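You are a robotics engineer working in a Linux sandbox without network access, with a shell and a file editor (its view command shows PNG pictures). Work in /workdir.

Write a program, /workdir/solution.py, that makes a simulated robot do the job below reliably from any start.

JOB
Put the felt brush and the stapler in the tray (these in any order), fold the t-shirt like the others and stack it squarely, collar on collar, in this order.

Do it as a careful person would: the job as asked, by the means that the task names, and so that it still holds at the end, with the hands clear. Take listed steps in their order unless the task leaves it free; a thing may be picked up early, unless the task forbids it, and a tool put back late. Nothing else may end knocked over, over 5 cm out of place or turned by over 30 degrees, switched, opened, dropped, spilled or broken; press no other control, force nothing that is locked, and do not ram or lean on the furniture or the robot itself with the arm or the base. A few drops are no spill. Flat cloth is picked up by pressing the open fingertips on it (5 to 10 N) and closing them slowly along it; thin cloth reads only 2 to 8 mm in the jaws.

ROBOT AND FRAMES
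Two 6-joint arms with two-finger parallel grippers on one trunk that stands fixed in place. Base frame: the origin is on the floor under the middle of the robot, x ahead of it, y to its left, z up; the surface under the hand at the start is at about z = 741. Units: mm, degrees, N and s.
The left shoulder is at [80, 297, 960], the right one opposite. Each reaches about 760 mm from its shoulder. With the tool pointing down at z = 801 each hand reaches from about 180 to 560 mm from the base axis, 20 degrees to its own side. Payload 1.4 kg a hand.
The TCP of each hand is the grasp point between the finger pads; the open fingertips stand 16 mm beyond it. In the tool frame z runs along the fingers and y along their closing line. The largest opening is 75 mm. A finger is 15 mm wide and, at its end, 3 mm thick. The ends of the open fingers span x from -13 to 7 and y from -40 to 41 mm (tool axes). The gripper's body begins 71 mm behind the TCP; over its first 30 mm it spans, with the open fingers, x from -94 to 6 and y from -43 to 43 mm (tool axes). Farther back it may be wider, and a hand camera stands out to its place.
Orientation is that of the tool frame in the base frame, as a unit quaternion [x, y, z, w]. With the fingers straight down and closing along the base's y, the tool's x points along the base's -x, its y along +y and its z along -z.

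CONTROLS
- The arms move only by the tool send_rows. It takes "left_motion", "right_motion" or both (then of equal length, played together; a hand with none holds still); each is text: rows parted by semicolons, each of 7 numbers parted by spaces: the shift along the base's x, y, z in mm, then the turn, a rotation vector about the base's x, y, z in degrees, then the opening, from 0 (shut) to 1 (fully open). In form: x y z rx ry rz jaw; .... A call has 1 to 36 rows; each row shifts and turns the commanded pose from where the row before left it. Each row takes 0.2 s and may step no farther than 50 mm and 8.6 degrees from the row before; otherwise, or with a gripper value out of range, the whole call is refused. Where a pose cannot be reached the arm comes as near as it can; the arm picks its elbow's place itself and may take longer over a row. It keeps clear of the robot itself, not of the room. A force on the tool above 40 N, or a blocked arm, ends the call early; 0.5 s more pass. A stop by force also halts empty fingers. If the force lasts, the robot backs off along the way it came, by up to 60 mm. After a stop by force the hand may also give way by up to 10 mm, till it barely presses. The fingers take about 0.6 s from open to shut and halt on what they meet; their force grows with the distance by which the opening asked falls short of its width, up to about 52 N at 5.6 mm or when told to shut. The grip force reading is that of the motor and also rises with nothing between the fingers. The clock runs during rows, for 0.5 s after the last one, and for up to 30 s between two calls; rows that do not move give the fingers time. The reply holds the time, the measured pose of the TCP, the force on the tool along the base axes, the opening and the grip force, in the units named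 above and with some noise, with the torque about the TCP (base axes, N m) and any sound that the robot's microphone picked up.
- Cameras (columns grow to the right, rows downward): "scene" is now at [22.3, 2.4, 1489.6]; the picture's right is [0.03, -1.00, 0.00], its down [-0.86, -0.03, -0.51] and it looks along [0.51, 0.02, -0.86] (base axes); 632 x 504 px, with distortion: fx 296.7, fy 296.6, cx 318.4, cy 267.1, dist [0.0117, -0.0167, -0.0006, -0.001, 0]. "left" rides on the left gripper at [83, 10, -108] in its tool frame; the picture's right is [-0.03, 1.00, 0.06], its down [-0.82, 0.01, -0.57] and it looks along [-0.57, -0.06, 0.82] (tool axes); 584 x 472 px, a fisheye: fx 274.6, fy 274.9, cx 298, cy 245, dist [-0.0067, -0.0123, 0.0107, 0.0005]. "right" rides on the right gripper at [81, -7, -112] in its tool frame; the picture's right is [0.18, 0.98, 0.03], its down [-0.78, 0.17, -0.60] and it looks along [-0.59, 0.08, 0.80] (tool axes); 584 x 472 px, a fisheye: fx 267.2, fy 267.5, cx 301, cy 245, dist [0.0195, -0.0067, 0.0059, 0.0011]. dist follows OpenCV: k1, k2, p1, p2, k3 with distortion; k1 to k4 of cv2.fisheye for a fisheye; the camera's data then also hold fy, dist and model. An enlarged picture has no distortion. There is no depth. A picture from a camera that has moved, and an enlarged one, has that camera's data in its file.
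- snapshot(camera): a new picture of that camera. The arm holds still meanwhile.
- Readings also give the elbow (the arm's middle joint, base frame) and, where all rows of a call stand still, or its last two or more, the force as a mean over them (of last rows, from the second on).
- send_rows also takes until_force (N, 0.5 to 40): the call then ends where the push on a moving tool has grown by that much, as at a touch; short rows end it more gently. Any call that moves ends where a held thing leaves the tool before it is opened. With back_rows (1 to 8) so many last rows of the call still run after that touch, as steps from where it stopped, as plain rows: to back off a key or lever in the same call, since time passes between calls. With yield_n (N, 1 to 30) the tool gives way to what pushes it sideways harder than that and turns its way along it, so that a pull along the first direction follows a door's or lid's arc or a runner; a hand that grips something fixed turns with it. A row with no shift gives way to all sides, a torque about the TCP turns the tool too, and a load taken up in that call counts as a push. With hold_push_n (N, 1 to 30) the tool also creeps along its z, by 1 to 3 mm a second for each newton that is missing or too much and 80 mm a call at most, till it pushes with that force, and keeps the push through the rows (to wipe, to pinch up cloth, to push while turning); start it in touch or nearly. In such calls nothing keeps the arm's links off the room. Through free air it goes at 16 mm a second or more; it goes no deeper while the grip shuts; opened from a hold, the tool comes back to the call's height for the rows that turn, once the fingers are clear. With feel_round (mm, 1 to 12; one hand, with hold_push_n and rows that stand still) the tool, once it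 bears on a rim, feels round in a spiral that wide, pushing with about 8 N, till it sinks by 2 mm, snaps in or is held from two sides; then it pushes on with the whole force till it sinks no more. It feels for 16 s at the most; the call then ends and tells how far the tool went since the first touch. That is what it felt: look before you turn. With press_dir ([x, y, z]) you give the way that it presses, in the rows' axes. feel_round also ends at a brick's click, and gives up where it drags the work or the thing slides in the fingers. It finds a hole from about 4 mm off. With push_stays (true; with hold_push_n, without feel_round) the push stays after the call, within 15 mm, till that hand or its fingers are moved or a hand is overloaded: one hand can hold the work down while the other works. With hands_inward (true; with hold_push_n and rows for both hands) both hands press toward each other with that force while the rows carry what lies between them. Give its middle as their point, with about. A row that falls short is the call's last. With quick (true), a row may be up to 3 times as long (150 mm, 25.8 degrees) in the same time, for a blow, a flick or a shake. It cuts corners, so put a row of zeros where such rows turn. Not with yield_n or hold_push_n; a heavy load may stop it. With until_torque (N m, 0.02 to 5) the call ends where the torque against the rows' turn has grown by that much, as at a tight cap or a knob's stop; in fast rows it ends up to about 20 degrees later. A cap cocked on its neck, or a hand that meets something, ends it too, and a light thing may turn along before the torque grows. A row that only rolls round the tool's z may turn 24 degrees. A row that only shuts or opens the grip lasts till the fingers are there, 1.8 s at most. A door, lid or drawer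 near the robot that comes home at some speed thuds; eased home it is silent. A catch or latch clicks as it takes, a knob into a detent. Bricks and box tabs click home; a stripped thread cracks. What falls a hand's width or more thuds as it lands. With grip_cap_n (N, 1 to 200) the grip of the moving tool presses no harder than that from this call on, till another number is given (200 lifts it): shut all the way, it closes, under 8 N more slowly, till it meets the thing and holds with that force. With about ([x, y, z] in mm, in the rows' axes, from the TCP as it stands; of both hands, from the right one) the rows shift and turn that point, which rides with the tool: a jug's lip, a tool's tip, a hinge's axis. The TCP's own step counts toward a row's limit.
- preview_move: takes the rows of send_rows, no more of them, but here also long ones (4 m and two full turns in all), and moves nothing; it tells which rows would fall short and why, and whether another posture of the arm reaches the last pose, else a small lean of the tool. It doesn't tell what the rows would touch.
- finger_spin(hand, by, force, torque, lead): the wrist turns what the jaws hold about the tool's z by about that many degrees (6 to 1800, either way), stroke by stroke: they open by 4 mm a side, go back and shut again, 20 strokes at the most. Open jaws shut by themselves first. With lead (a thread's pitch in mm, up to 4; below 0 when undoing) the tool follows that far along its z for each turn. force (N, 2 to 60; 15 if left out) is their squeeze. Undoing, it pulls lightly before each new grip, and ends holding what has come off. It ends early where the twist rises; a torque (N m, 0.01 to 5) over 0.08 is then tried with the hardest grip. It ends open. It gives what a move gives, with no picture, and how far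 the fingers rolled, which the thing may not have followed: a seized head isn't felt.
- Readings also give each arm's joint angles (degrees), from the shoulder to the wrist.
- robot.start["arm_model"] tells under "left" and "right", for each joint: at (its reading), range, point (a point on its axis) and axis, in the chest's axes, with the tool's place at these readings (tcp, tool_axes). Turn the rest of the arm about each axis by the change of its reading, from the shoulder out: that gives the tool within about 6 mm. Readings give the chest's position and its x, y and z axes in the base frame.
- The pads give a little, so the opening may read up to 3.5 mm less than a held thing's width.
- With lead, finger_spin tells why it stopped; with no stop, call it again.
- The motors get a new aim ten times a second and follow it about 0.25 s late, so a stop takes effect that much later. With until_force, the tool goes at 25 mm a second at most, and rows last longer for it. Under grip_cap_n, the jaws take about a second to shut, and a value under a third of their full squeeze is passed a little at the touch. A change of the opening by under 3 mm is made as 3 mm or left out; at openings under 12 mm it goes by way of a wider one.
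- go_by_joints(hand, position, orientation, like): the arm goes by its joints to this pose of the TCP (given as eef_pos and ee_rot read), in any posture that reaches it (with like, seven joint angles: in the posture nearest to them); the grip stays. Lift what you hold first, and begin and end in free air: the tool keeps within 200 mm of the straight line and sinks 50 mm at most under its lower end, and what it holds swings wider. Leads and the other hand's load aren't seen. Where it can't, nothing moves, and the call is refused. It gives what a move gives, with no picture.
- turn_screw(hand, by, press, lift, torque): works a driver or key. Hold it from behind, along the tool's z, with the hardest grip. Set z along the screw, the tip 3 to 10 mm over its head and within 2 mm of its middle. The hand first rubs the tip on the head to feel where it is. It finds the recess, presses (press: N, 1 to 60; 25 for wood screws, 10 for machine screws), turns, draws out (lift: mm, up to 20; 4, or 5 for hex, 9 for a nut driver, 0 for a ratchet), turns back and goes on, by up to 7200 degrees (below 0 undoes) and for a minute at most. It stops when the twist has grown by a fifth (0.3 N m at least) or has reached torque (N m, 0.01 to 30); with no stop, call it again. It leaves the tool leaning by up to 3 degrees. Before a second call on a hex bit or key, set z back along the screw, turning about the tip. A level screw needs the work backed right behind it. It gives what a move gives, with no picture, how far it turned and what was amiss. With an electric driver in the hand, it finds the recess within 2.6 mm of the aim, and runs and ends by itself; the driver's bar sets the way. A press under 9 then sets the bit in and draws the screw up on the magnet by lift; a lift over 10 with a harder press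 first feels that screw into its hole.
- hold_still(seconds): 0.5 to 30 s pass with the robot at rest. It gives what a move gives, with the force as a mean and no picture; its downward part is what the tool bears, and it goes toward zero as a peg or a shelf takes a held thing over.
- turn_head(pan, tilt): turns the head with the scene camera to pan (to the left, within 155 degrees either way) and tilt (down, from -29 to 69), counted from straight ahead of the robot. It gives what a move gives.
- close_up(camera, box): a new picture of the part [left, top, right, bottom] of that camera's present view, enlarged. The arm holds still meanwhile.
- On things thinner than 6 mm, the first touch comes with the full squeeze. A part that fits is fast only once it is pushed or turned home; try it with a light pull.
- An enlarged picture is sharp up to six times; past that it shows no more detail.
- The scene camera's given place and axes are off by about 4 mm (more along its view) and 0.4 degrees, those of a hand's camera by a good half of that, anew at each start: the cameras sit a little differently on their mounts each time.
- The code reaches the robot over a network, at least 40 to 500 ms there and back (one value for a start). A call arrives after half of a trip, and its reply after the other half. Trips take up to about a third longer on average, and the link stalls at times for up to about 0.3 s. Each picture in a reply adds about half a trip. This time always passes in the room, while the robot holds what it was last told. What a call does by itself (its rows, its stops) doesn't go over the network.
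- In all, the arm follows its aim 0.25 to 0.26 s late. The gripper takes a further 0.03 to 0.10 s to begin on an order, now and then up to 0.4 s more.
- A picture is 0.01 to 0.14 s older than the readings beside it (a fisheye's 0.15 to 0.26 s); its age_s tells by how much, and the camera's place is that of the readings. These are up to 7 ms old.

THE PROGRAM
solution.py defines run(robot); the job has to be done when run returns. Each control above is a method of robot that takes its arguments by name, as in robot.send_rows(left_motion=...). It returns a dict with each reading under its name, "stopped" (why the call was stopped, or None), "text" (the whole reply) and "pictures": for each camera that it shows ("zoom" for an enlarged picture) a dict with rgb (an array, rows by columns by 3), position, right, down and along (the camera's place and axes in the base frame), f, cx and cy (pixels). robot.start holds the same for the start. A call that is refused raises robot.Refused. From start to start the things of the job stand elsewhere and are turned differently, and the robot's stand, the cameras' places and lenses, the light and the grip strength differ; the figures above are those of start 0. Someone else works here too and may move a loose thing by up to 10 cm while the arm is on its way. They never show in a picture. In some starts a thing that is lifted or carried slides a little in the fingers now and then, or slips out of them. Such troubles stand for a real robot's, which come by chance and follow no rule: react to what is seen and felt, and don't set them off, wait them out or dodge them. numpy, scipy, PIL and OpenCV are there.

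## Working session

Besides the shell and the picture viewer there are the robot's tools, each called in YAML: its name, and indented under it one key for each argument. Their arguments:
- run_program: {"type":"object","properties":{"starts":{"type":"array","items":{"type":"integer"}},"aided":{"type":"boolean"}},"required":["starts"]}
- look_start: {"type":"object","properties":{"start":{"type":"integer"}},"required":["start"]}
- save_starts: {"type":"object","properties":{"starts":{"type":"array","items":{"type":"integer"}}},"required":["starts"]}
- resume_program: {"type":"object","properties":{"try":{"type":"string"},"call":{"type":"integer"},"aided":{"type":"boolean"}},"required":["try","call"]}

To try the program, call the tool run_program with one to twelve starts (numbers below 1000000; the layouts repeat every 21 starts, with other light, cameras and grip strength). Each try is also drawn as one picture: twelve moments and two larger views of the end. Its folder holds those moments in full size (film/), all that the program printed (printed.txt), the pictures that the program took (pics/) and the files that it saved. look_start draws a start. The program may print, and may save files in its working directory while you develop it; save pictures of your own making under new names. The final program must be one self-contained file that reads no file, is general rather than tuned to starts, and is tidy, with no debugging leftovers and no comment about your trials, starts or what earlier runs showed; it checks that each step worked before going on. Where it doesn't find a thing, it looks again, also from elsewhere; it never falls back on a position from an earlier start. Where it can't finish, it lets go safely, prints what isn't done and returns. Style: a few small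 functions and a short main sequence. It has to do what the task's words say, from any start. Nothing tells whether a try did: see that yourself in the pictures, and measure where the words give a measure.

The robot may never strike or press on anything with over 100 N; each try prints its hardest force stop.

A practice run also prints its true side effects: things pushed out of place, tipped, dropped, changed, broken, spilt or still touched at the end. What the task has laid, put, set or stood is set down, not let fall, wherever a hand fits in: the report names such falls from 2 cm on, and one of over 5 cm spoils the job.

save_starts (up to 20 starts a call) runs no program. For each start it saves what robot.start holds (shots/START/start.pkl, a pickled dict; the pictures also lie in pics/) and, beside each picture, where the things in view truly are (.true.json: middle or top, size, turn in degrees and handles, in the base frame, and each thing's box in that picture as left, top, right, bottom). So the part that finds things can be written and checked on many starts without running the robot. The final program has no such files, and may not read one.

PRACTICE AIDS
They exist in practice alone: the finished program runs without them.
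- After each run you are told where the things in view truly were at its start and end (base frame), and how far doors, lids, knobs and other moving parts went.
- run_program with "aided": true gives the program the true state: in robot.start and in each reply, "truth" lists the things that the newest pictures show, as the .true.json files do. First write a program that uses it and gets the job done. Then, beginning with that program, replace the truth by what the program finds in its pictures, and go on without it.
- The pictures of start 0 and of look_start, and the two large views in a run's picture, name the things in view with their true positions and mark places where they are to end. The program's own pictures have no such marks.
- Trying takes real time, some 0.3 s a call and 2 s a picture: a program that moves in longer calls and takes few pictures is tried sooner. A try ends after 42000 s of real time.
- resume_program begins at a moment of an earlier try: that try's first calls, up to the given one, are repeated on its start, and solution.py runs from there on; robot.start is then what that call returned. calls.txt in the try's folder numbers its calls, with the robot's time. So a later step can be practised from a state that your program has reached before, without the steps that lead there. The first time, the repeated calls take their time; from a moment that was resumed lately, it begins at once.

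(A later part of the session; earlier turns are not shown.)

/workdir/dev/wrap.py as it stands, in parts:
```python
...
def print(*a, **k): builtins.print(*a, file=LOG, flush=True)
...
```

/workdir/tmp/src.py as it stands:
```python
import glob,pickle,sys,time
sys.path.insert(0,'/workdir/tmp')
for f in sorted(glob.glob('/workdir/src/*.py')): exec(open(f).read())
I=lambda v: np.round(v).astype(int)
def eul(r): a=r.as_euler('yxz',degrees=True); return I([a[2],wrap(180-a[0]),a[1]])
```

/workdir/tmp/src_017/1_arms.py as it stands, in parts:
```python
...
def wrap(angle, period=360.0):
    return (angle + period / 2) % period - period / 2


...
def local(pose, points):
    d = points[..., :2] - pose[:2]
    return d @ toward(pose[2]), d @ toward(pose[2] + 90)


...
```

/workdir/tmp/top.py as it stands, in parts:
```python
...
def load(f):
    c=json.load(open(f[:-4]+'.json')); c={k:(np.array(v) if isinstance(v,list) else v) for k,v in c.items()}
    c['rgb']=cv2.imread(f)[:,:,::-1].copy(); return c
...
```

```bash
cd /workdir && cat > tmp/pushes.py <<'E'
import sys,re,glob
exec(open('/workdir/tmp/src.py').read())
num=lambda s:list(map(float,re.findall(r'-?\d+\.?\d*',s)))
def pose(l): m=re.search(r'l n\d+ \[(.*?)\] R\((.*?)\) F\[(.*?)\]',l); return np.array(num(m.group(1))+num(m.group(2))+num(m.group(3)))
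def pushes(pat):
  for d in sorted(glob.glob('/workdir/runs/%s*'%pat)):
    L=open(d+'/log.txt').read().split('\n'); back=0
    for i,l in enumerate(L):
        if l.startswith('> return_pile'): back=1
        if l.startswith('> push'):
            j=next(k for k in range(i,len(L)) if L[k].startswith('< push')); f=[k for k in range(i,j) if L[k].startswith('< feel')]
            if not f: continue
            f=f[0]; n=next(k for k in range(j,len(L)) if 'snaps' in L[k]); T=pickle.load(open(d+'/cam%03d.pkl'%int(L[n].split()[0][1:]),'rb')).get('truth') or []
            P=[np.array([*t['centre'][:2],wrap(t['yaw']+90)]) for t in sorted([t for t in T if t['name']=='folded t-shirt'],key=lambda t:-t['centre'][2])]
            yield dict(run=d[-3:],back=back,push=num(l),z=num([x for x in L[i:j] if x.startswith('> feel')][0])[0],floor=num(L[f])[0],rows=[pose(x) for x in L[i:j] if ' l n' in x],k=sum(' l n' in x for x in L[i:f]),
                       est=num(L[n+1])[:3],P=P,stop=any('stopped' in x for x in L[i:j]),short=any('short by' in x for x in L[i:j]))
if __name__=='__main__':
  for p in pushes(sys.argv[1]):
    if len(sys.argv)>2 and p['run'] not in sys.argv[2:]: continue
    t,u,e=p['rows'][p['k']-2:p['k']+1]; P=p['P']
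    print(p['run'],'B' if p['back'] else 'O',p['push'],'fl%+.0f end%+.0f Fz%.0f'%(p['floor']-p['z'],e[2]-p['floor'],e[8]),'est',I(p['est']),'top',I(P[0]) if P else '','low',I([*local(P[0],P[1]),P[1][2]-P[0][2]]) if len(P)>1 else '','STOP'*p['stop'])
E
python3 tmp/pushes.py 017 189 217 227; tail -8 runs/017_start227/log.txt | cut -c1-200
```

```text
189 O [270.0, 0.3] fl+2 end+13 Fz13 est [421 371  58] top [417 367  61] low [ 8  7 -3] 
189 O [180.0, 0.2] fl+4 end+16 Fz0 est [408 352  59] top [405 349  61] low [ 7  6 -3] 
189 O [270.0, 0.0] fl+6 end+9 Fz3 est [439 334  54] top [435 330  55] low [ 8  4 -3] 
189 B [90.0, -0.2] fl+3 end+14 Fz2 est [361 449  17] top [355 468  18] low [ 12 -61   9] 
189 B [90.0, -0.1] fl+13 end+8 Fz0 est [356 488  10] top [350 531   2] low [  30 -114   24] 
189 B [90.0, -0.1] fl+15 end+8 Fz-2 est [356 490   9] top [350 534   1] low [  32 -117   25] 
189 B [90.0, 0.0] fl+15 end+8 Fz0 est [364 488 101] top [349 535   2] low [  31 -118   24] 
189 B [180.0, -0.4] fl+24 end+18 Fz0 est [365 483  99] top [349 535   2] low [  31 -118   24] 
189 B [180.0, -0.4] fl+25 end+20 Fz0 est [365 480  99] top [349 535   2] low [  31 -118   24] 
189 B [90.0, -0.4] fl+23 end+22 Fz1 est [365 480  99] top [349 535   2] low [  31 -118   24] 
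189 B [90.0, -0.4] fl+23 end+20 Fz-1 est [365 480  99] top [349 535   2] low [  31 -118   24] 
189 B [90.0, -0.4] fl+22 end+14 Fz-1 est [365 480  99] top [349 535   2] low [  31 -118   24] 
189 B [90.0, -0.4] fl+23 end+22 Fz-1 est [365 480  99] top [349 535   2] low [  31 -118   24] 
217 O [270.0, 0.2] fl+0 end+10 Fz-1 est [420 363  48] top [422 358  50] low [ 7  4 -2] 
217 O [180.0, 0.4] fl+3 end+17 Fz2 est [408 336  63] top [408 330  64] low [14  6 -6] 
217 B [90.0, -0.4] fl+2 end+24 Fz11 est [341 431  23] top [349 420  21] low [ 14 -14   2] 
217 B [180.0, -0.4] fl+0 end+16 Fz2 est [346 384  84] top [346 364 -11] low [17  3 14] 
227 O [270.0, 0.4] fl+2 end+10 Fz3 est [276 402  35] top [282 406  38] low [ 9  4 -3] 
227 O [270.0, 0.0] fl-2 end+10 Fz1 est [382 262  34] top [385 266  35] low [10  2 -3] 
227 O [0.0, 0.4] fl-0 end+9 Fz1 est [424 308  48] top [429 314  52] low [ 3  2 -6] 
227 O [180.0, 0.4] fl-2 end+9 Fz-1 est [409 280  68] top [411 286  72] low [ 4  5 -6] 
227 B [90.0, -0.3] fl-2 end+13 Fz1 est [349 394   8] top [352 393  16] low [ 9 -2 -3] 
227 B [90.0, -0.3] fl-2 end+8 Fz-1 est [361 457 -14] top [363 450  -9] low [  6 -11  -3] 
227 B [180.0, 0.1] fl-0 end+8 Fz-2 est [263 469  -4] top [268 467  -1] low [  6 -14  -3] 
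  #183 t402.3 r2742 send_ | l n2 [416 481 758] R(-1,-15,0) F[-6 -2  1] w75.0 
  #184 t406.2 r2826 send_ | l n16 [170 560 942] R(60,-0,0) F[-2 -2 -2] w45.0 
< push None cpu0.1
  #185 t-1.0 r2830 snaps scene [T t-shir [261 471 788] y90 top825] [T folded [268 467 766] y-1] [T folded [274 453 745] y-4]
= find_pile [263 469 -4.2] cpu0.1
< slide 79.0 cpu2.2
  #186 t-1.0 r2838 close scene
< return_pile None cpu2.3
```

```bash
cd /workdir && cat src/1_arms.py src/2_see.py
```

```text
"""Put the brush and the stapler in the tray, fold the t-shirt and stack it on its pile.

The shirt lies face up, so every fold goes underneath: it is lifted along the fold line and laid
down again. The last fold takes both hands and is made on the pile, which is therefore slid into
their common reach and afterwards back to its place.
"""
import re
from collections import namedtuple

import cv2
import numpy as np
from scipy import ndimage, optimize
from scipy.spatial.transform import Rotation as Rot


class Stuck(Exception):
    """A step cannot be finished."""


# ---------------------------------------------------------------- geometry
UP = np.array([0.0, 0.0, 1.0])


def wrap(angle, period=360.0):
    return (angle + period / 2) % period - period / 2


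def heading(v):
    return np.degrees(np.arctan2(v[..., 1], v[..., 0]))


def toward(angle):
    return np.stack([np.cos(np.radians(angle)), np.sin(np.radians(angle))], -1)


def norm(v):
    return np.linalg.norm(v, axis=-1)


def columns(*values):
    return np.stack(np.broadcast_arrays(*values), -1).astype(float)


def combinations(*ranges):
    return columns(*np.meshgrid(*ranges, indexing="ij")).reshape(-1, len(ranges))


def at(xy, z):
    return columns(np.asarray(xy)[..., 0], np.asarray(xy)[..., 1], z)


def placed(pose, u, v):
    """The point u ahead and v to the left of a pose (x, y, heading) on the table."""
    return pose[..., :2] + columns(u) * toward(pose[..., 2]) + columns(v) * toward(pose[..., 2] + 90)


def local(pose, points):
    d = points[..., :2] - pose[:2]
    return d @ toward(pose[2]), d @ toward(pose[2] + 90)


class Box(namedtuple("Box", "pose length width top coloured", defaults=[None])):
    """A thing on the table; coloured holds the corners of its brown or red part."""

    def corners(self):
        return placed(self.pose, np.array([1, 1, -1, -1]) * self.length / 2, np.array([1, -1, -1, 1]) * self.width / 2)

    def gap(self, points):
        u, v = local(self.pose, points)
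        return np.max([abs(u) - self.length / 2, abs(v) - self.width / 2, points[..., 2] - self.top], 0)

    def covers(self, point):
        return self.gap(at(point, 0)) < 0


# ---------------------------------------------------------------- arms
SIDE = {"left": 1, "right": -1}
BASE = {hand: np.array([60.0, 300.0 * side]) for hand, side in SIDE.items()}
PLATE = Box(np.array([40.0, 0, 0]), 220, 810, 895)
FULL = 75.0


def tool(yaw, lean=0.0, roll=0.0):
    """Fingers down and closing across the heading yaw; their tips lean that way and roll to its left."""
    return Rot.from_euler("yxz", columns(180.0 - np.asarray(lean), roll, yaw), degrees=True)


def hand_points(tip, rot, points):
    return tip[..., None, :] + (np.asarray(points) - [0, 0, 16]) @ np.swapaxes(rot.as_matrix(), -1, -2)


def hand_gap(tip, rot, opening, boxes):
    """Least room between the boxes and the fingers, the gripper's body or its camera."""
    edges = [(7, 3, 16), (-13, 3, 16), (7, 11, 0), (-29, 11, 0), (7, 19, -16), (-45, 19, -16), (7, 36, -48), (-92, 36, -42)]
    parts = np.array([(x, side * (opening / 2 + y), z, 0) for x, flare, z in edges for y in (0, flare) for side in (1, -1)]
                     + [(7, 0, -55, 0), (83, 0, -108, 24), (-44, 0, -120, 45)])
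    points = hand_points(tip, rot, parts[:, :3])
    return np.min([box.gap(points) - parts[:, 3] for box in boxes], (0, -1))


def joint_margin(hand, tip, rot):
    """Degrees left to the nearest joint limit with the fingertips at this pose; below zero out of reach."""
    x, y, z = np.moveaxis(rot.as_matrix(), -1, 0)
    wrist = tip - 182.4 * z - 44.0 * x - at(BASE[hand], 960)
    out = at(toward(heading(wrist)), 0)
    pitch = np.arctan2((z * out).sum(-1), -z[..., 2])
    normal = columns(np.cos(pitch)) * out + columns(np.sin(pitch)) * UP
    r, h = norm(wrist[..., :2]) - 20.0 - 74.0 * np.sin(pitch), wrist[..., 2] + 74.0 * np.cos(pitch)
    bend = np.arccos(np.clip((r * r + h * h - 264.0 ** 2 - 252.2 ** 2) / (2 * 264.0 * 252.2), -1, 1))
    shoulder = np.arctan2(r, h) - np.arctan2(252.2 * np.sin(bend), 264.0 + 252.2 * np.cos(bend))
    shoulder, elbow, pitch, swing, roll = np.degrees([
        shoulder, bend + 0.24, pitch, np.arcsin(np.cross(out, z)[..., 2].clip(-1, 1)),
        np.arctan2((y * normal).sum(-1), -(x * normal).sum(-1))])
    return np.min([118 - shoulder, 175 - elbow, elbow - 30, 88 - abs(180 - pitch - shoulder - elbow),
                   88 - abs(swing), 118 - abs(roll)], 0)


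def clearance(hand, tip, rot, opening):
    """How well the arm takes a pose: the degrees left in its joints or the mm left to the robot's plate."""
    balls = np.array([(68, 0, -113, 45), (-52, 0, -122, 52)] + [(x, side * (opening / 2 + 19), z, radius) for side in (1, -1)
                                                                for x, z, radius in ((-75, -58, 31), (5, -35, 23))])
    return np.minimum(joint_margin(hand, tip, rot), (PLATE.gap(hand_points(tip, rot, balls[:, :3])) - balls[:, 3]).min(-1))


def reaches(hand, tip, rot):
    return clearance(hand, tip, rot, FULL) > 7


def leaned(hand, tip, rot, opening, margin):
    """The orientation near rot, leaning out or in, with which the fingertips get to their place with that clearance."""
    angles = np.arange(-69, 91, 1.5)
    axis = at(toward(heading(tip[:2] - BASE[hand]) - 90), 0)
    trials = Rot.from_rotvec(np.outer(angles, axis), degrees=True) * rot
    return trials[int(np.argmax(np.minimum(clearance(hand, tip, trials, opening), margin) - 0.1 * abs(angles)))]


def spread(paths, openings, step, margin):
    """Closely spaced poses, equally many for each hand, along their paths of (place, orientation)."""
    poses = {hand: [] for hand in paths}
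    for legs in zip(*[zip(path, path[1:]) for path in paths.values()]):
        changes = [(q - p, (s * r.inv()).as_rotvec()) for (p, r), (q, s) in legs]
        count = int(max(max(norm(shift) / step, norm(turn) / 0.11) for shift, turn in changes)) + 1
        for hand, ((p, r), _), (shift, turn) in zip(paths, legs, changes):
            poses[hand] += [(p + shift * part, leaned(hand, p + shift * part, Rot.from_rotvec(turn * part) * r, openings[hand], margin))
                            for part in np.arange(1, count + 1) / count]
    return poses


def steps_through(tip, rot, poses):
    """The shifts and turns of the TCP that lead from a pose of the fingertips through the others."""
    steps, tcp = [], tip - rot.apply([0, 0, 16])
    for p, r in poses:
        turn = (r * rot.inv()).as_rotvec(degrees=True)
        turn *= 8.5 / max(norm(turn), 8.5)
        rot = Rot.from_rotvec(turn, degrees=True) * rot
        shift = p - rot.apply([0, 0, 16]) - tcp
        shift *= 49.5 / max(norm(shift), 49.5)
        tcp = tcp + shift
        steps.append([*shift, *turn])
    return steps


class Arms:
    """Both arms: their latest readings and their moves. Places are those of the fingertips."""

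    def __init__(self, robot):
        self.robot, self.state = robot, dict(robot.start)
        self.opening = {hand: FULL for hand in SIDE}

    def rot(self, hand):
        return Rot.from_quat(self.state[hand + "_ee_rot"])

    def tip(self, hand):
        return self.state[hand + "_eef_pos"] + self.rot(hand).apply([0, 0, 16])

    def width(self, hand):
        return self.state[hand + "_width"]

    def send(self, steps, **options):
        """Play each hand's steps; gives the number of those left over after a stop or a row that fell short."""
        count = len(next(iter(steps.values())))
        for first in range(0, count, 36):
            rows = {hand + "_motion": ";".join(" ".join("%.3f" % v for v in [*step, self.opening[hand] / FULL])
                                               for step in steps[hand][first:first + 36]) for hand in steps}
            self.state.update(self.robot.send_rows(**rows, **options))
            if self.state["stopped"] or "short by" in self.state["text"]:
                row = re.search(r"row (\d+)", self.state["text"])
                return count - first - (int(row.group(1)) if row else 0)
        return 0

    def move(self, paths, step=30.0, margin=5.0):
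        """Pass each hand's (place, orientation) pairs together, starting in free air; tells whether all arrived."""
        poses = spread({hand: [(self.tip(hand), self.rot(hand)), *path] for hand, path in paths.items()}, self.opening, step, margin)
        for _ in range(6):
            left_over = self.send({hand: steps_through(self.tip(hand), self.rot(hand), poses[hand]) for hand in paths})
            astray = self.state["stopped"] or any(norm(self.tip(hand) - poses[hand][::-1][left_over % len(poses[hand])][0]) > 50 for hand in paths)
            if astray or not left_over:
                return not astray
            poses = {hand: poses[hand][-left_over:] for hand in paths}
        return False

    def shift(self, shifts, count=3):
        """A plain shift, also out of a touch, where the command lies beyond the readings."""
        self.send({hand: [[*np.divide(d, count), 0, 0, 0]] * count for hand, d in shifts.items()})

    def grip(self, hands, opening, count=1, **options):
        self.opening.update({hand: min(opening, FULL) for hand in hands})
        self.send({hand: [[0] * 6] * count for hand in hands}, **options)

    def rest(self, seconds):
        self.state.update(self.robot.hold_still(seconds=seconds))

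    def press(self, hands, force, lowest):
        """Creep down till the fingertips rest on something; tells whether they did above the lowest height."""
        for _ in range(8):
            before = {hand: self.tip(hand)[2] for hand in hands}
            if min(before.values()) < lowest:
                break
            self.send({hand: [[0] * 6] * 3 for hand in hands}, hold_push_n=force, press_dir=[0, 0, -1])
            if all(before[hand] - self.tip(hand)[2] < 2 and self.state[hand + "_force"][2] > 0.6 * force for hand in hands):
                return True
        return False

    def travel(self, goals, opening):
        """Take empty hands to their (place, orientation), passing high above the table."""
        paths = {}
        for hand, (p, r) in goals.items():
            self.opening[hand] = opening
            middle = (self.tip(hand) + p)[:2] / 2 - BASE[hand]
            paths[hand] = [(at(self.tip(hand), max(self.tip(hand)[2], 880)), self.rot(hand)),
                           (at(BASE[hand] + max(norm(middle), 280) * toward(heading(middle)), 925), tool(heading(middle))),
                           (at(p, max(p[2], 870)), r), (p, r)]
        return self.move(paths, 42)

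    def park(self, hands=("right", "left")):
        """Take the hands out of the camera's view."""
        goals = {hand: (np.array([170.0, 560 * SIDE[hand], 945]), tool(60 * SIDE[hand])) for hand in hands}
        for group in [hands] + [[hand] for hand in hands] * 2:
            away = {hand: goals[hand] for hand in group if norm(self.tip(hand) - goals[hand][0]) > 40}
            if away:
                self.travel(away, 45)


# ---------------------------------------------------------------- pictures
CELL = 2.0
GRID = columns(*np.meshgrid(np.arange(960, 90, -CELL), np.arange(830, -680, -CELL), indexing="ij"))


def project(cam, points):
    d = points - cam["position"]
    x, y, z = d @ cam["right"], d @ cam["down"], d @ cam["along"]
    k = cam.get("dist")
    if cam.get("model") == "fisheye":
        angle = np.arctan2(np.hypot(x, y), z)
        scale = angle * np.polyval([*k[::-1], 1], angle ** 2) / (np.hypot(x, y) + 1e-9)
    else:
        scale = (1 if k is None else np.polyval([k[4], k[1], k[0], 1], (x * x + y * y) / z ** 2)) / z
    return columns(cam["cx"] + cam["f"] * x * scale, cam["cy"] + cam.get("fy", cam["f"]) * y * scale)


def top_view(cam, z):
    """The picture as seen from straight above on GRID, true for what lies at height z."""
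    uv = project(cam, at(GRID, z)).astype(np.float32)
    return cv2.remap(cv2.GaussianBlur(np.float32(cam["rgb"]), (0, 0), 0.7), uv[..., 0], uv[..., 1], cv2.INTER_LINEAR) + 2


def cast(cam, points, z):
    """Where points show in the top view for height z."""
    eye = np.array(cam["position"])
    return eye[:2] + (points[:, :2] - eye[:2]) * (z - eye[2]) / (points[:, 2:] - eye[2])


def lookup(image, points):
    cells = np.round((GRID[0, 0] - points[..., :2]) / CELL).astype(int).clip(0, np.array(GRID.shape[:2]) - 1)
    return image[cells[..., 0], cells[..., 1]]


def drawn(polygon, convex=True):
    cells = np.round((GRID[0, 0] - polygon)[:, ::-1] / CELL).astype(np.int32)
    return cv2.fillPoly(np.zeros(GRID.shape[:2], np.uint8), [cv2.convexHull(cells) if convex else cells], 1) > 0


def distance(mask):
    return cv2.distanceTransform(np.uint8(~mask), cv2.DIST_L2, 5).clip(0, 1000) * CELL


def grown(mask, mm):
    return distance(mask) <= mm if mm > 0 else distance(~mask) > -mm


def blobs(mask, least, most=np.inf):
    """The connected parts of a mask whose area (mm2) is in this range, largest first."""
    count, labels, stats, _ = cv2.connectedComponentsWithStats(np.uint8(mask))
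    return [labels == i for i in sorted(range(1, count), key=lambda i: -stats[i, 4]) if least <= stats[i, 4] * CELL ** 2 <= most]


def table_colour(view):
    middle = view[(abs(GRID - [480, 100]) < [290, 480]).all(-1) & (view.sum(-1) > 20)]
    return np.median(middle[middle[:, 2] >= np.percentile(middle[:, 2], 75)], 0)


def cloth_mask(view, table):
    """Where the blue-green cloth is, with its print filled in."""
    soft = cv2.GaussianBlur(view, (0, 0), 1.0) / table
    teal, light = np.log((0.7 * soft[..., 1] + 0.3 * soft[..., 2]) / soft[..., 0]), (view / table).mean(-1)
    level = max(np.percentile(teal[light > 0.08], 98), 0.3)
    core = grown(grown((teal > 0.55 * level) & (light > 0.05) & (light < 0.75), -4), 4)
    mask = core | (grown(core, 5) & (light < 0.65) & (teal > 0.3 * level))
    return ndimage.binary_fill_holes(grown(grown(mask, 3), -3))


def warm_mask(view, table, least):
    """Where something brown or red is."""
    soft = cv2.GaussianBlur(view, (0, 0), 0.8) / table + 0.04
    return grown(grown(np.log(soft[..., 0] / soft[..., 1:].min(-1)) > least, -4), 4)


def block(u, v, z, bevel=0.0):
    """The corners of a block that spans these ranges, with its upright edges cut off."""
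    inward = np.array([bevel, -bevel])
    return np.vstack([combinations(u + inward, v, z), combinations(u, v + inward, z)])


def posed(points, fit, z):
    return at(placed(fit, *(points[:, :2] * fit[3:]).T), z + points[:, 2])


def fit_solid(cam, z, parts, angles, give):
    """Misfit and (x, y, heading, stretch along, stretch across) of a solid, from its convex parts' (mask, points)."""
    ways = toward(np.arange(0, 360, 10)).T
    seen = [(GRID[mask] @ ways).max(0) for mask, _ in parts]

    def misfit(x):
        shown = [cast(cam, posed(points, x, z), z) for _, points in parts]
        clear = [(PLATE.gap(at(cast(cam, at(s, z), PLATE.top), 0)) > 6)[(s @ ways).argmax(0)] for s in shown]
        excess = [(s @ ways).max(0) - reach for s, reach in zip(shown, seen)]
        return np.hstack([np.where(c, e, np.minimum(e, 0)) for c, e in zip(clear, excess)] + [(x[3:] - 1) / give])

    fits = [optimize.least_squares(misfit, [*GRID[parts[0][0]].mean(0), angle, 1, 1], loss="soft_l1", f_scale=2.0, max_nfev=30,
                                   x_scale=[1, 1, 1, 0.01, 0.01], bounds=([-np.inf] * 3 + [0.9] * 2, [np.inf] * 3 + [1.1] * 2))
            for angle in angles]
    best = min(fits, key=lambda fit: fit.cost)
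    return best.cost, best.x


def long_axis(mask):
    return heading(np.linalg.eigh(np.cov(GRID[mask].T))[1][:, 1])


# ---------------------------------------------------------------- the things
TRAY = block([-108, 108], [-72, 72], [0, 28], 2)
BRUSH = block([-60, 60], [-19, 19], [16, 33], 4)
STAPLER_BASE = block([-73, 73], [-18, 18], [0, 7], 7)
STAPLER_ARM = np.array([(u, side * v, z) for side in (1.0, -1.0)
                        for u, v, z in ((-68, 14, 30), (-68, 9, 41), (0, 18, 39), (10, 15, 54), (66, 13, 55), (66, 13, 45))])
PACKET = (244.0, 215.0)
PILE_TOP = 42.0
PILE = np.vstack([block([-120, 120], [-107, 107], [27, 36], 14), block([-110, 130], [-102, 112], [6, 15], 14)])
STACK = np.vstack([PILE, block([-120, 120], [-107, 107], [46, 60], 14)])
SHIRT = np.array([(0, 182), (292, 184), (277, 219), (386, 275), (452, 167), (500, 58), (484, 0)], float)
SHIRT = np.vstack([SHIRT, SHIRT[-2::-1] * [1, -1]])
PRINT = (338.5, 81.0, 134.0)


def find_tray(cam, z, table):
    warm = ndimage.binary_fill_holes(warm_mask(top_view(cam, z), table, 0.16))
    for core in blobs(grown(warm, -42), 3000, 20000):
        if (abs(GRID[core].mean(0) - [420, -50]) < [260, 520]).all():
            outline = cv2.boxPoints(cv2.minAreaRect(np.float32(GRID[grown(core, 45)])))
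            _, fit = fit_solid(cam, z, [(warm & drawn(outline), TRAY)], [long_axis(core)], 0.03)
            return Box(at(fit, wrap(fit[2], 180)), 216 * fit[3], 144 * fit[4], z + 30)
    return None


def loose_things(cam, z, table, tray):
    """Masks of the small brown or red things outside the tray, the reddest last."""
    view = top_view(cam, z)
    in_tray = drawn(cast(cam, np.vstack([at(tray.corners(), z), at(tray.corners(), z + 45)]), z))
    beyond = warm_mask(view, table, 0.14) & ~in_tray
    found = [mask for mask in blobs(warm_mask(view, table, 0.35) & ~grown(in_tray, 2), 2200, 12000)
             if (abs(GRID[mask].mean(0) - [580, 80]) < [350, 650]).all() and beyond[grown(mask, 22) & ~grown(mask, 12)].mean() < 0.45]
    return sorted(found, key=lambda mask: np.median(view[mask][:, 0] / view[mask][:, 1]) * mask.sum() ** 0.5)


def coloured_part(view, table, rough):
    colour = np.median(view[grown(rough, -4)], 0) / table + 0.04
    parts = blobs(warm_mask(view, table, 0.55 * np.log(colour[0] / colour[1:].min())) & grown(rough, 8), 1500)
    return parts[0] if parts else rough


def fit_brush(cam, z, table, rough):
    mask = coloured_part(top_view(cam, z), table, rough)
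    _, fit = fit_solid(cam, z, [(mask, BRUSH)], [long_axis(mask)], 0.03)
    return Box(fit[:3], 120 * fit[3], 39, z + 35, posed(BRUSH, fit, z))


def fit_stapler(cam, z, table, rough):
    """The stapler, standing or lying on either side."""
    view = top_view(cam, z)
    arm, shade = coloured_part(view, table, rough), cv2.GaussianBlur(view, (0, 0), 0.6) / table
    whole = arm | (grown(grown((shade.max(-1) < 0.48) & (shade[..., 1] < 1.2 * shade[..., 0]), -2), 2) & grown(arm, 70))
    whole &= blobs(whole | grown(arm, 16), 0)[0]
    fits = []
    for tilt in (0, 1, -1):
        top, base = (Rot.from_euler("x", 90 * tilt, degrees=True).apply(part) + [0, 24 * tilt, 18 * abs(tilt)] for part in (STAPLER_ARM, STAPLER_BASE))
        cost, fit = fit_solid(cam, z, [(arm, top), (whole, np.vstack([top, base]))], long_axis(arm) + np.array([0, 180]), 0.02)
        doubt = 1.5 if tilt else max(whole.sum() / arm.sum() - 1, 1)
        fits.append((cost * doubt, Box(fit[:3], 150 * fit[3], 50 if tilt else 38, z + (37 if tilt else 54) * fit[3], posed(top, fit, z))))
    return min(fits, key=lambda fit: fit[0])[1]


def find_shirt(cam, z, table):
    """Pose of the middle of the hem of the spread shirt; turned-over parts do not disturb the fit."""
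    masks = blobs(cloth_mask(top_view(cam, z + 4), table), 120000)
    if not masks or not grown(masks[0], -125).any():
        return None
    off = np.minimum(distance(masks[0]) + distance(~masks[0]), 12)
    u, v = np.vstack([np.linspace(a, b, int(norm(b - a) / 12), endpoint=False) for a, b in zip(SHIRT, np.roll(SHIRT, 1, 0))]).T
    middle = at(GRID[grown(masks[0], -125)].mean(0), 0)
    for span in (np.array([70, 50, 24]), np.array([6, 6, 2.4])):
        trials = middle + span * combinations(*[np.linspace(-1, 1, 21)] * 3)
        misfit = lookup(off, placed(trials[:, None], u - 250, v)).mean(1)
        middle = trials[misfit.argmin()]
    return at(placed(middle, -250, 0), middle[2]) if misfit.min() < 8 else None


def find_pile(cam, z, table, shirt, angle, solid=PILE):
    """Pose of the pile's top shirt; shirt masks the loose one, and angle is the pile's rough heading."""
    masks = blobs(grown(grown(cloth_mask(top_view(cam, z), table) & ~shirt, -10), 10), 35000)
    return fit_solid(cam, z, [(masks[0], solid)], angle + np.array([-20, 20]), 0.002)[1][:3] if masks else None


def find_print(cam, z, table, rough):
    """Pose of the middle of the print on the shirt's chest."""
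    view = top_view(cam, z)
    near = grown(cloth_mask(view, table), -14) & (norm(GRID - rough[:2]) < 140)
    red = cv2.GaussianBlur(view[..., 0], (0, 0), 0.7)[near]
    if len(red) < 3000:
        return None
    middle, size, angle = cv2.minAreaRect(np.float32(GRID[near][red >= np.percentile(red, [50, 99.3]).mean()]))
    return at(middle, rough[2] + wrap(angle - rough[2], 90)) if norm(np.sort(size) - PRINT[1:]) < 25 else None


def find_fingertips(cam, z, table, tip, rot):
    """Where the shut fingertips that stand on the bare table are in the picture."""
    way = toward(heading(tip[:2] - cast(cam, (tip - rot.apply([0, 0, 40]))[None], z)[0]))
    dark = blobs(((top_view(cam, z) / table).mean(-1) < 0.55) & (norm(GRID - tip[:2]) < 36), 150)
    if not dark:
        return None
    points = GRID[dark[0]]
    return project(cam, at(points[points @ way > (points @ way).max() - 5].mean(0), z))


def corrected(cam, error):
    axes = np.array([cam["right"], cam["down"], cam["along"]])
    right, down, along = Rot.from_rotvec(error[3:], degrees=True).as_matrix() @ axes
    return dict(cam, position=cam["position"] + error[:3] @ axes, right=right, down=down, along=along)


class Scene:
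    """The scene camera. A view is a picture together with the table's height and colour."""

    def __init__(self, robot):
        self.robot, self.z, self.error, self.head = robot, 741.0, np.zeros(6), None

    def look(self, head=(0, 62)):
        if head != self.head:
            self.head = head
            self.robot.turn_head(pan=head[0], tilt=head[1])
        self.cam = corrected(self.robot.snapshot(camera="scene")["pictures"]["scene"], self.error)
        self.table = table_colour(top_view(self.cam, self.z))
        return self.cam, self.z, self.table

    def close_up(self, middle, radius):
        uv = project(self.cam, at(middle[:2] + radius * toward(np.arange(0, 360, 45)), self.z + 20))
        uv = uv.clip(0, np.array(self.cam["rgb"].shape[1::-1]) - 1)
        reply = self.robot.close_up(camera="scene", box=[int(v) for v in (*uv.min(0), *uv.max(0))])
        return corrected(reply["pictures"]["zoom"], self.error), self.z, self.table

    def find(self, name, finder):
        for head in ((0, 62), (12, 56), (-12, 66)):
            found = finder(self.look(head))
            if found is not None:
                return found
        raise Stuck("cannot make out " + name)

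    def boxes(self, *things):
        return [Box(np.zeros(3), 4000, 4000, self.z), *things]


def find_layout(view):
    tray, hem = find_tray(*view), find_shirt(*view)
    pile = None if hem is None else find_pile(*view, grown(drawn(placed(hem, *SHIRT.T), convex=False), 10), 0)
    return None if tray is None or pile is None else (tray, hem, Box(pile, *PACKET, view[1] + PILE_TOP + 3))


def touch_table(arms, scene):
    """Feel the table's height, and correct the camera's data by where it sees the fingertips."""
    tray, hem, pile = scene.find("the tray, the shirt and its pile", find_layout)
    bare = distance((top_view(scene.cam, scene.z) / scene.table).min(-1) < 0.68)
    bare *= (GRID[..., 0] > 290) & (GRID[..., 1] > tray.pose[1]) & (GRID[..., 1] < pile.pose[1])
    heights, sightings = [], []
    for hand, side in SIDE.items():
        room = bare * (norm(GRID - BASE[hand]) < 460) * (side * local(hem, GRID)[1] > 0)
        spot = GRID[np.unravel_index(room.argmax(), room.shape)]
        arms.travel({hand: (at(spot, scene.z + 18), tool(0, 0, -22 * side))}, 0)
        if not arms.press([hand], 3, scene.z - 30):
            raise Stuck("the fingers do not find the table")
        tip, view = arms.tip(hand), scene.close_up(spot, 110)
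        heights.append(tip[2] - 1.5)
        pixel = find_fingertips(view[0], heights[-1], view[2], tip, arms.rot(hand))
        if pixel is not None:
            sightings.append((view[0], tip, pixel))
        arms.shift({hand: 70 * UP})
        arms.park([hand])

    def misfit(error):
        return np.hstack([(project(corrected(cam, error), tip) - pixel) * norm(tip - cam["position"]) / cam["f"] / 3.0
                          for cam, tip, pixel in sightings] + [error / [4, 4, 6, 0.4, 0.4, 0.4]])

    scene.z, scene.error = np.mean(heights), optimize.least_squares(misfit, scene.error).x
```

```bash
cd /workdir && cat src/3_things.py src/4_pile.py
```

```text
# ---------------------------------------------------------------- brush and stapler
def plan_grasp(hand, thing, goal, rise, boxes):
    """The best pair of hand poses that take the thing and set it down at the pose goal, higher by rise."""
    u, sink, flip, skew, lean, roll = combinations(
        np.linspace(-1, 1, 9) * (thing.length / 2 - 18), [13, 18, 23, 28], [0, 180], np.arange(-32, 33, 8),
        np.arange(-15, 61, 5), np.arange(-32, 33, 8)).T
    take, put = tool(thing.pose[2] + flip + skew, lean, roll), tool(goal[2], lean)
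    _, tilt, steepness = abs(take.as_matrix()[:, 2].T)
    depth = columns(0, 0, (sink - 11 + tilt * thing.width / 2) / steepness)
    start = at(placed(thing.pose, np.where(flip, -u, u), 0), thing.top - 11) + take.apply(depth)
    end = at(placed(goal, u, 0), thing.top - 11 + rise) + put.apply(depth)
    play, room = hand_gap(start, take, FULL, [thing]), hand_gap(start, take, FULL, boxes)
    usable = (play > 1) & (room > 3) & (abs(local(thing.pose, start)[0]) < thing.length / 2 - 10)
    usable &= reaches(hand, start, take) & reaches(hand, end, put)
    cost = 0.5 * abs(u) + 1500 / sink + 0.6 * abs(skew) + 0.2 * abs(lean) + abs(roll) - 2 * play - 2 * np.minimum(room, 8)
    best = int(np.argmin(np.where(usable, cost, np.inf)))
    return (hand, (start[best], take[best]), (end[best], put[best])) if usable.any() else None


def flat_spot(cam, z, table):
    """The smoothest place that both hands reach."""
    shade = np.log(cv2.GaussianBlur(top_view(cam, z)[..., 1] / table[1], (0, 0), 1.5))
    creases = cv2.blur(np.hypot(*np.gradient(shade)) ** 2, (50, 90))
    allowed = (abs(GRID - [370, 0]) < [35, 120]).all(-1)
    return GRID[allowed][creases[allowed].argmin()]


def seen_offset(cam, thing):
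    """How far aside and lower than expected a hand's camera sees the thing; None where it no longer lies there."""
    warm = warm_mask(np.float32(cam["rgb"]) + 2, table_colour(top_view(cam, thing.top - 40)), 0.35)[::2, ::2]
    axes = Rot.from_euler("z", thing.pose[2], degrees=True)

    def overlap(offset):
        pixels = np.int32(project(cam, thing.coloured + axes.apply(offset)) / 2)
        shown = cv2.fillConvexPoly(np.zeros(warm.shape, np.uint8), cv2.convexHull(pixels), 1) > 0
        return (warm & shown).sum() / (1 + (shown | (warm & grown(shown, 24))).sum()) - (norm(offset * [1, 0.5, 1]) / 60) ** 2

    best = np.zeros(3)
    for step in (8.0, 2.5):
        best = max(best + step * combinations([-1, 0, 1], np.arange(-3, 4), np.arange(-2, 3)), key=overlap)
    return axes.apply([0, best[1], min(best[2], 0)]) if overlap(best) > 0.45 else None


def pick_up(arms, thing, hand, start, rot, trusting):
    """Close in on the thing by the hand's camera and grip it; tells whether the hand holds it."""
    back = 25 * UP - rot.apply([0, 0, 45])
    if not arms.travel({hand: (start + back, rot)}, FULL):
        return False
    offset = seen_offset(arms.robot.snapshot(camera=hand)["pictures"][hand], thing)
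    if offset is not None:
        start = start + offset
    elif not trusting:
        return False
    if arms.move({hand: [(start + 0.7 * back, rot), (start, rot)]}, 14) and arms.tip(hand)[2] < start[2] + 12:
        arms.grip([hand], 0, 2)
    return 22 < arms.width(hand) < 62


def set_down(arms, hand, end, rot, tray):
    """Lower the held thing; where it comes to rest too high in the tray, try a little to either side."""
    for aside, slack in [(0, 9), (-12, 9), (12, 9)] * int(tray.covers(end)) + [(0, 18)]:
        spot = end + rot.apply([0, aside, 0])
        if arms.move({hand: [(spot + 30 * UP, rot), (spot, rot)]}, 10) and arms.tip(hand)[2] < end[2] + slack:
            return True
        arms.shift({hand: 40 * UP})
    return False


def carry_thing(arms, thing, tray, hand, take, put, trusting):
    """Take the thing and carry it to its goal, low but well over the tray's rim; where that fails it is brought back."""
    (start, rot), (end, end_rot) = take, put
    swung = BASE[hand] + (0.75 * norm(start[:2] - BASE[hand]) + 0.25 * norm(end[:2] - BASE[hand])) * toward(
        heading((start + end)[:2] / 2 - BASE[hand]))
    height = start[2] + (72 if tray.covers(end) else 46)
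    way = [(at(p, height), r) for p, r in (take, (swung, Rot.concatenate([rot, end_rot]).mean()), put)]
    if pick_up(arms, thing, hand, start, rot, trusting):
        arms.shift({hand: 40 * UP})
        if not (arms.move({hand: way}, 28) and set_down(arms, hand, *put, tray)) and arms.width(hand) > 22:
            arms.move({hand: [*way[::-1], take]}, 20)
    arms.grip([hand], max(arms.width(hand), thing.width) + 10, 2)
    arms.shift({hand: 75 * UP})


def put_in_tray(arms, scene, name, pile):
    """Bring a thing to its side of the tray; by way of the middle where the right hand cannot do it in one go."""
    fit, others, side = {"the brush": (fit_brush, 1, -1), "the stapler": (fit_stapler, 0, 1)}[name]
    delivered, last = False, None

    def locate(view):
        tray = find_tray(*view)
        masks = loose_things(*view, tray) if tray else []
        if len(masks) > others:
            rough = masks[-1 - others]
            return tray, fit(*scene.close_up(GRID[rough].mean(0), 160), rough), flat_spot(*view)
        return (tray, None, None) if tray and delivered else None

    for _ in range(9):
        tray, thing, middle = scene.find(name, locate)
        if thing is None:
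            return
        aside = 26 if side > 0 else 41 - tray.width / 2
        routes = [("right", at(placed(tray.pose, u * (tray.length - thing.length), aside), tray.pose[2]), 5) for u in (0.05, 0.2)]
        routes += [(hand, at(middle, -turn * SIDE[hand]), 3) for hand in ("right", "left") for turn in (0, 20, 40)]
        plan = next(filter(None, (plan_grasp(hand, thing, goal, rise, scene.boxes(tray, pile)) for hand, goal, rise in routes)), None)
        if plan is None:
            raise Stuck(name + " is out of reach")
        carry_thing(arms, thing, tray, *plan, trusting=last is not None and norm(thing.pose[:2] - last) < 10)
        delivered, last = tray.covers(plan[2][0]), thing.pose[:2]
        arms.park()
    raise Stuck(name + " did not get into the tray")



# ---------------------------------------------------------------- sliding the pile
# A push is its way in the pile's frame and its degrees of turn per mm.
PUSHES = combinations([0, 90, 180, 270], np.linspace(-0.42, 0.42, 9))
# The hand's lean and its cost: fingertips that lean toward the pile spare what lies on it.
PUSH_LEANS = np.array([(-16, 0), (-8, 1), (0, 4), (8, 9), (16, 16), (0, np.inf)])
SPACING = np.array([15.0, 15.0, 5.0])
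HOPELESS = 4000.0
RUN_UP = 34.0


def pushed(poses, push, length):
    """Where a push leaves the pile; the fingers hardly grip its side, so it moves squarely ahead of them."""
    turn = push[1] * length
    return at(poses[..., :2] + columns(length * np.sinc(turn / 360)) * toward(poses[..., 2] + push[0] + turn / 2), poses[..., 2] + turn)


def pusher(poses, push, lean, z, back=0.0):
    """The left hand's pose with its open fingertips against the bulging side of the pile's lowest shirt."""
    way, offset = push[0], -105 * push[1]
    side = placed(at(placed(poses, 9, 2), poses[..., 2] + way), -PACKET[int(way // 90 % 2)] / 2 - back, offset)
    return at(side, z + 4 + 0.15 * abs(lean)), tool(poses[..., 2] + way + 180 - 0.12 * offset, lean)


def push_leans(poses, push, z, margin):
    """For each pose of the pile, the best lean with which the hand reaches it for this push, and its cost."""
    leans = np.tile(PUSH_LEANS[-1], (len(poses), 1))
    for lean in PUSH_LEANS[:-1]:
        waiting = np.flatnonzero(leans[:, 1] == np.inf)
        if len(waiting):
            leans[waiting[clearance("left", *pusher(poses[waiting], push, lean[0], z, 10), FULL) > margin]] = lean
    return leans


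def feel_table(arms, z):
    """The table's height by the left arm's present readings: only close above it do fingers meet the lowest shirt."""
    touched = arms.press(["left"], 3, z - 10)
    ends = hand_points(arms.tip("left"), arms.rot("left"), combinations([-10, 7], [-FULL / 2, FULL / 2], [16]))
    arms.shift({"left": 22 * UP}, 2)
    return ends[:, 2].min() if touched else z + 10


class Pile:
    """The pile of folded shirts, and a lattice of its poses on which the pushes are planned."""

    def __init__(self, home, z):
        self.home, self.pose, self.z = home, home, z
        self.origin = home - np.ceil((home - [225, 150, -35]) / SPACING) * SPACING
        self.lattice = self.origin + SPACING * columns(*np.indices((26, 34, 26)))
        self.poses = self.lattice.reshape(-1, 3)
        self.strain = [push_leans(self.poses, push, z, 10)[:, 1] for push in PUSHES]

    def cells(self, poses):
        return np.moveaxis((poses - self.origin) / SPACING, -1, 0)

    def nearest(self, poses):
        return np.ravel_multi_index(np.rint(self.cells(poses)).astype(int), self.lattice.shape[:3], mode="clip").astype(np.int32)

    def risk(self, poses, push, room):
        """Cost per mm for nearing the table's edge, or the loose shirt, to which room maps the distance."""
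        rim = placed(poses[:, None], *(combinations([-1, 0, 1], [-1, 0, 1]) * PACKET / 2).T)
        hand = placed(at(poses, poses[:, 2] + push[0]), -PACKET[int(push[0] // 90 % 2)] / 2 - RUN_UP, -105 * push[1])
        excess = [20 - lookup(room, rim).min(1), 55 - lookup(room, hand),
                  min(self.home[0], 320) - 15 - poses[:, 0], poses[:, 1] - max(self.home[1], 385) - 15]
        return 0.3 + 0.02 * (np.maximum(excess, 0) ** 2).sum(0)

    def prospects(self, misfit, room, care):
        """The cost still to be expected after a push that aims at each pose, given that pushes stray."""
        passed = [self.nearest(pushed(self.poses, push, np.arange(0, 181, 15)[:, None])) for push in PUSHES]
        costs = [100 + 15 * np.cumsum(np.float32(self.risk(self.poses, push, room) + care * strain)[cells], 0)
                 for push, strain, cells in zip(PUSHES, self.strain, passed)]
        value = np.minimum(misfit(self.poses), HOPELESS)
        for _ in range(8):
            expected = ndimage.gaussian_filter(value.reshape(self.lattice.shape[:3]), 0.6, mode="nearest")
            value = np.min([value] + [(cost + expected.ravel()[cells])[1:].min(0) for cost, cells in zip(costs, passed)], 0)
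        return expected

    def best_push(self, prospects, room, care):
        lengths, options = np.arange(0, 181, 5), []
        for push in PUSHES:
            ends = pushed(self.pose, push, lengths)
            rate = self.risk(ends, push, room) + care * push_leans(ends, push, self.z, 5)[:, 1]
            costs = 100 + 5 * np.cumsum(rate) + ndimage.map_coordinates(prospects, self.cells(ends), order=1, cval=HOPELESS)
            options += [(cost, push, length) for cost, length in zip(costs[3:], lengths[3:])]
        return min(options, key=lambda option: option[0])

    def push(self, arms, push, length):
        poses = pushed(self.pose, push, np.linspace(0, length, 2 + length // 30))
        leans = push_leans(poses, push, self.z, 4)[:, 0]
        tip, rot = pusher(poses[0], push, leans[0], self.z, RUN_UP)
        if arms.travel({"left": (tip + 16 * UP, rot)}, FULL):
            floor = feel_table(arms, self.z)
            if floor < self.z + 20:
                arms.move({"left": [pusher(poses[0], push, leans[0], floor, RUN_UP)]
                           + [pusher(pose, push, lean, floor) for pose, lean in zip(poses, leans)]}, 16)
                self.pose = poses[-1]
            arms.move({"left": [(arms.tip("left") + at(-30 * toward(self.pose[2] + push[0]), 8), arms.rot("left"))]})
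        arms.park(["left"])

    def slide(self, arms, scene, misfit, locate, room, care):
        """Push the pile and look where it has got to, till another push would not lessen its misfit; gives that."""
        prospects = self.prospects(misfit, room, care)
        for count in range(10):
            cost, push, length = self.best_push(prospects, room, care)
            if cost + 40 * count >= min(misfit(self.pose), HOPELESS):
                break
            self.push(arms, push, length)
            self.pose = scene.find("the pile", lambda view: locate(view, self.pose[2]))
        return misfit(self.pose)

    def displacement(self, poses):
        return 0.7 * norm((poses - self.home + [3, 0, 0]) * [1, 1, 2]) ** 2
```

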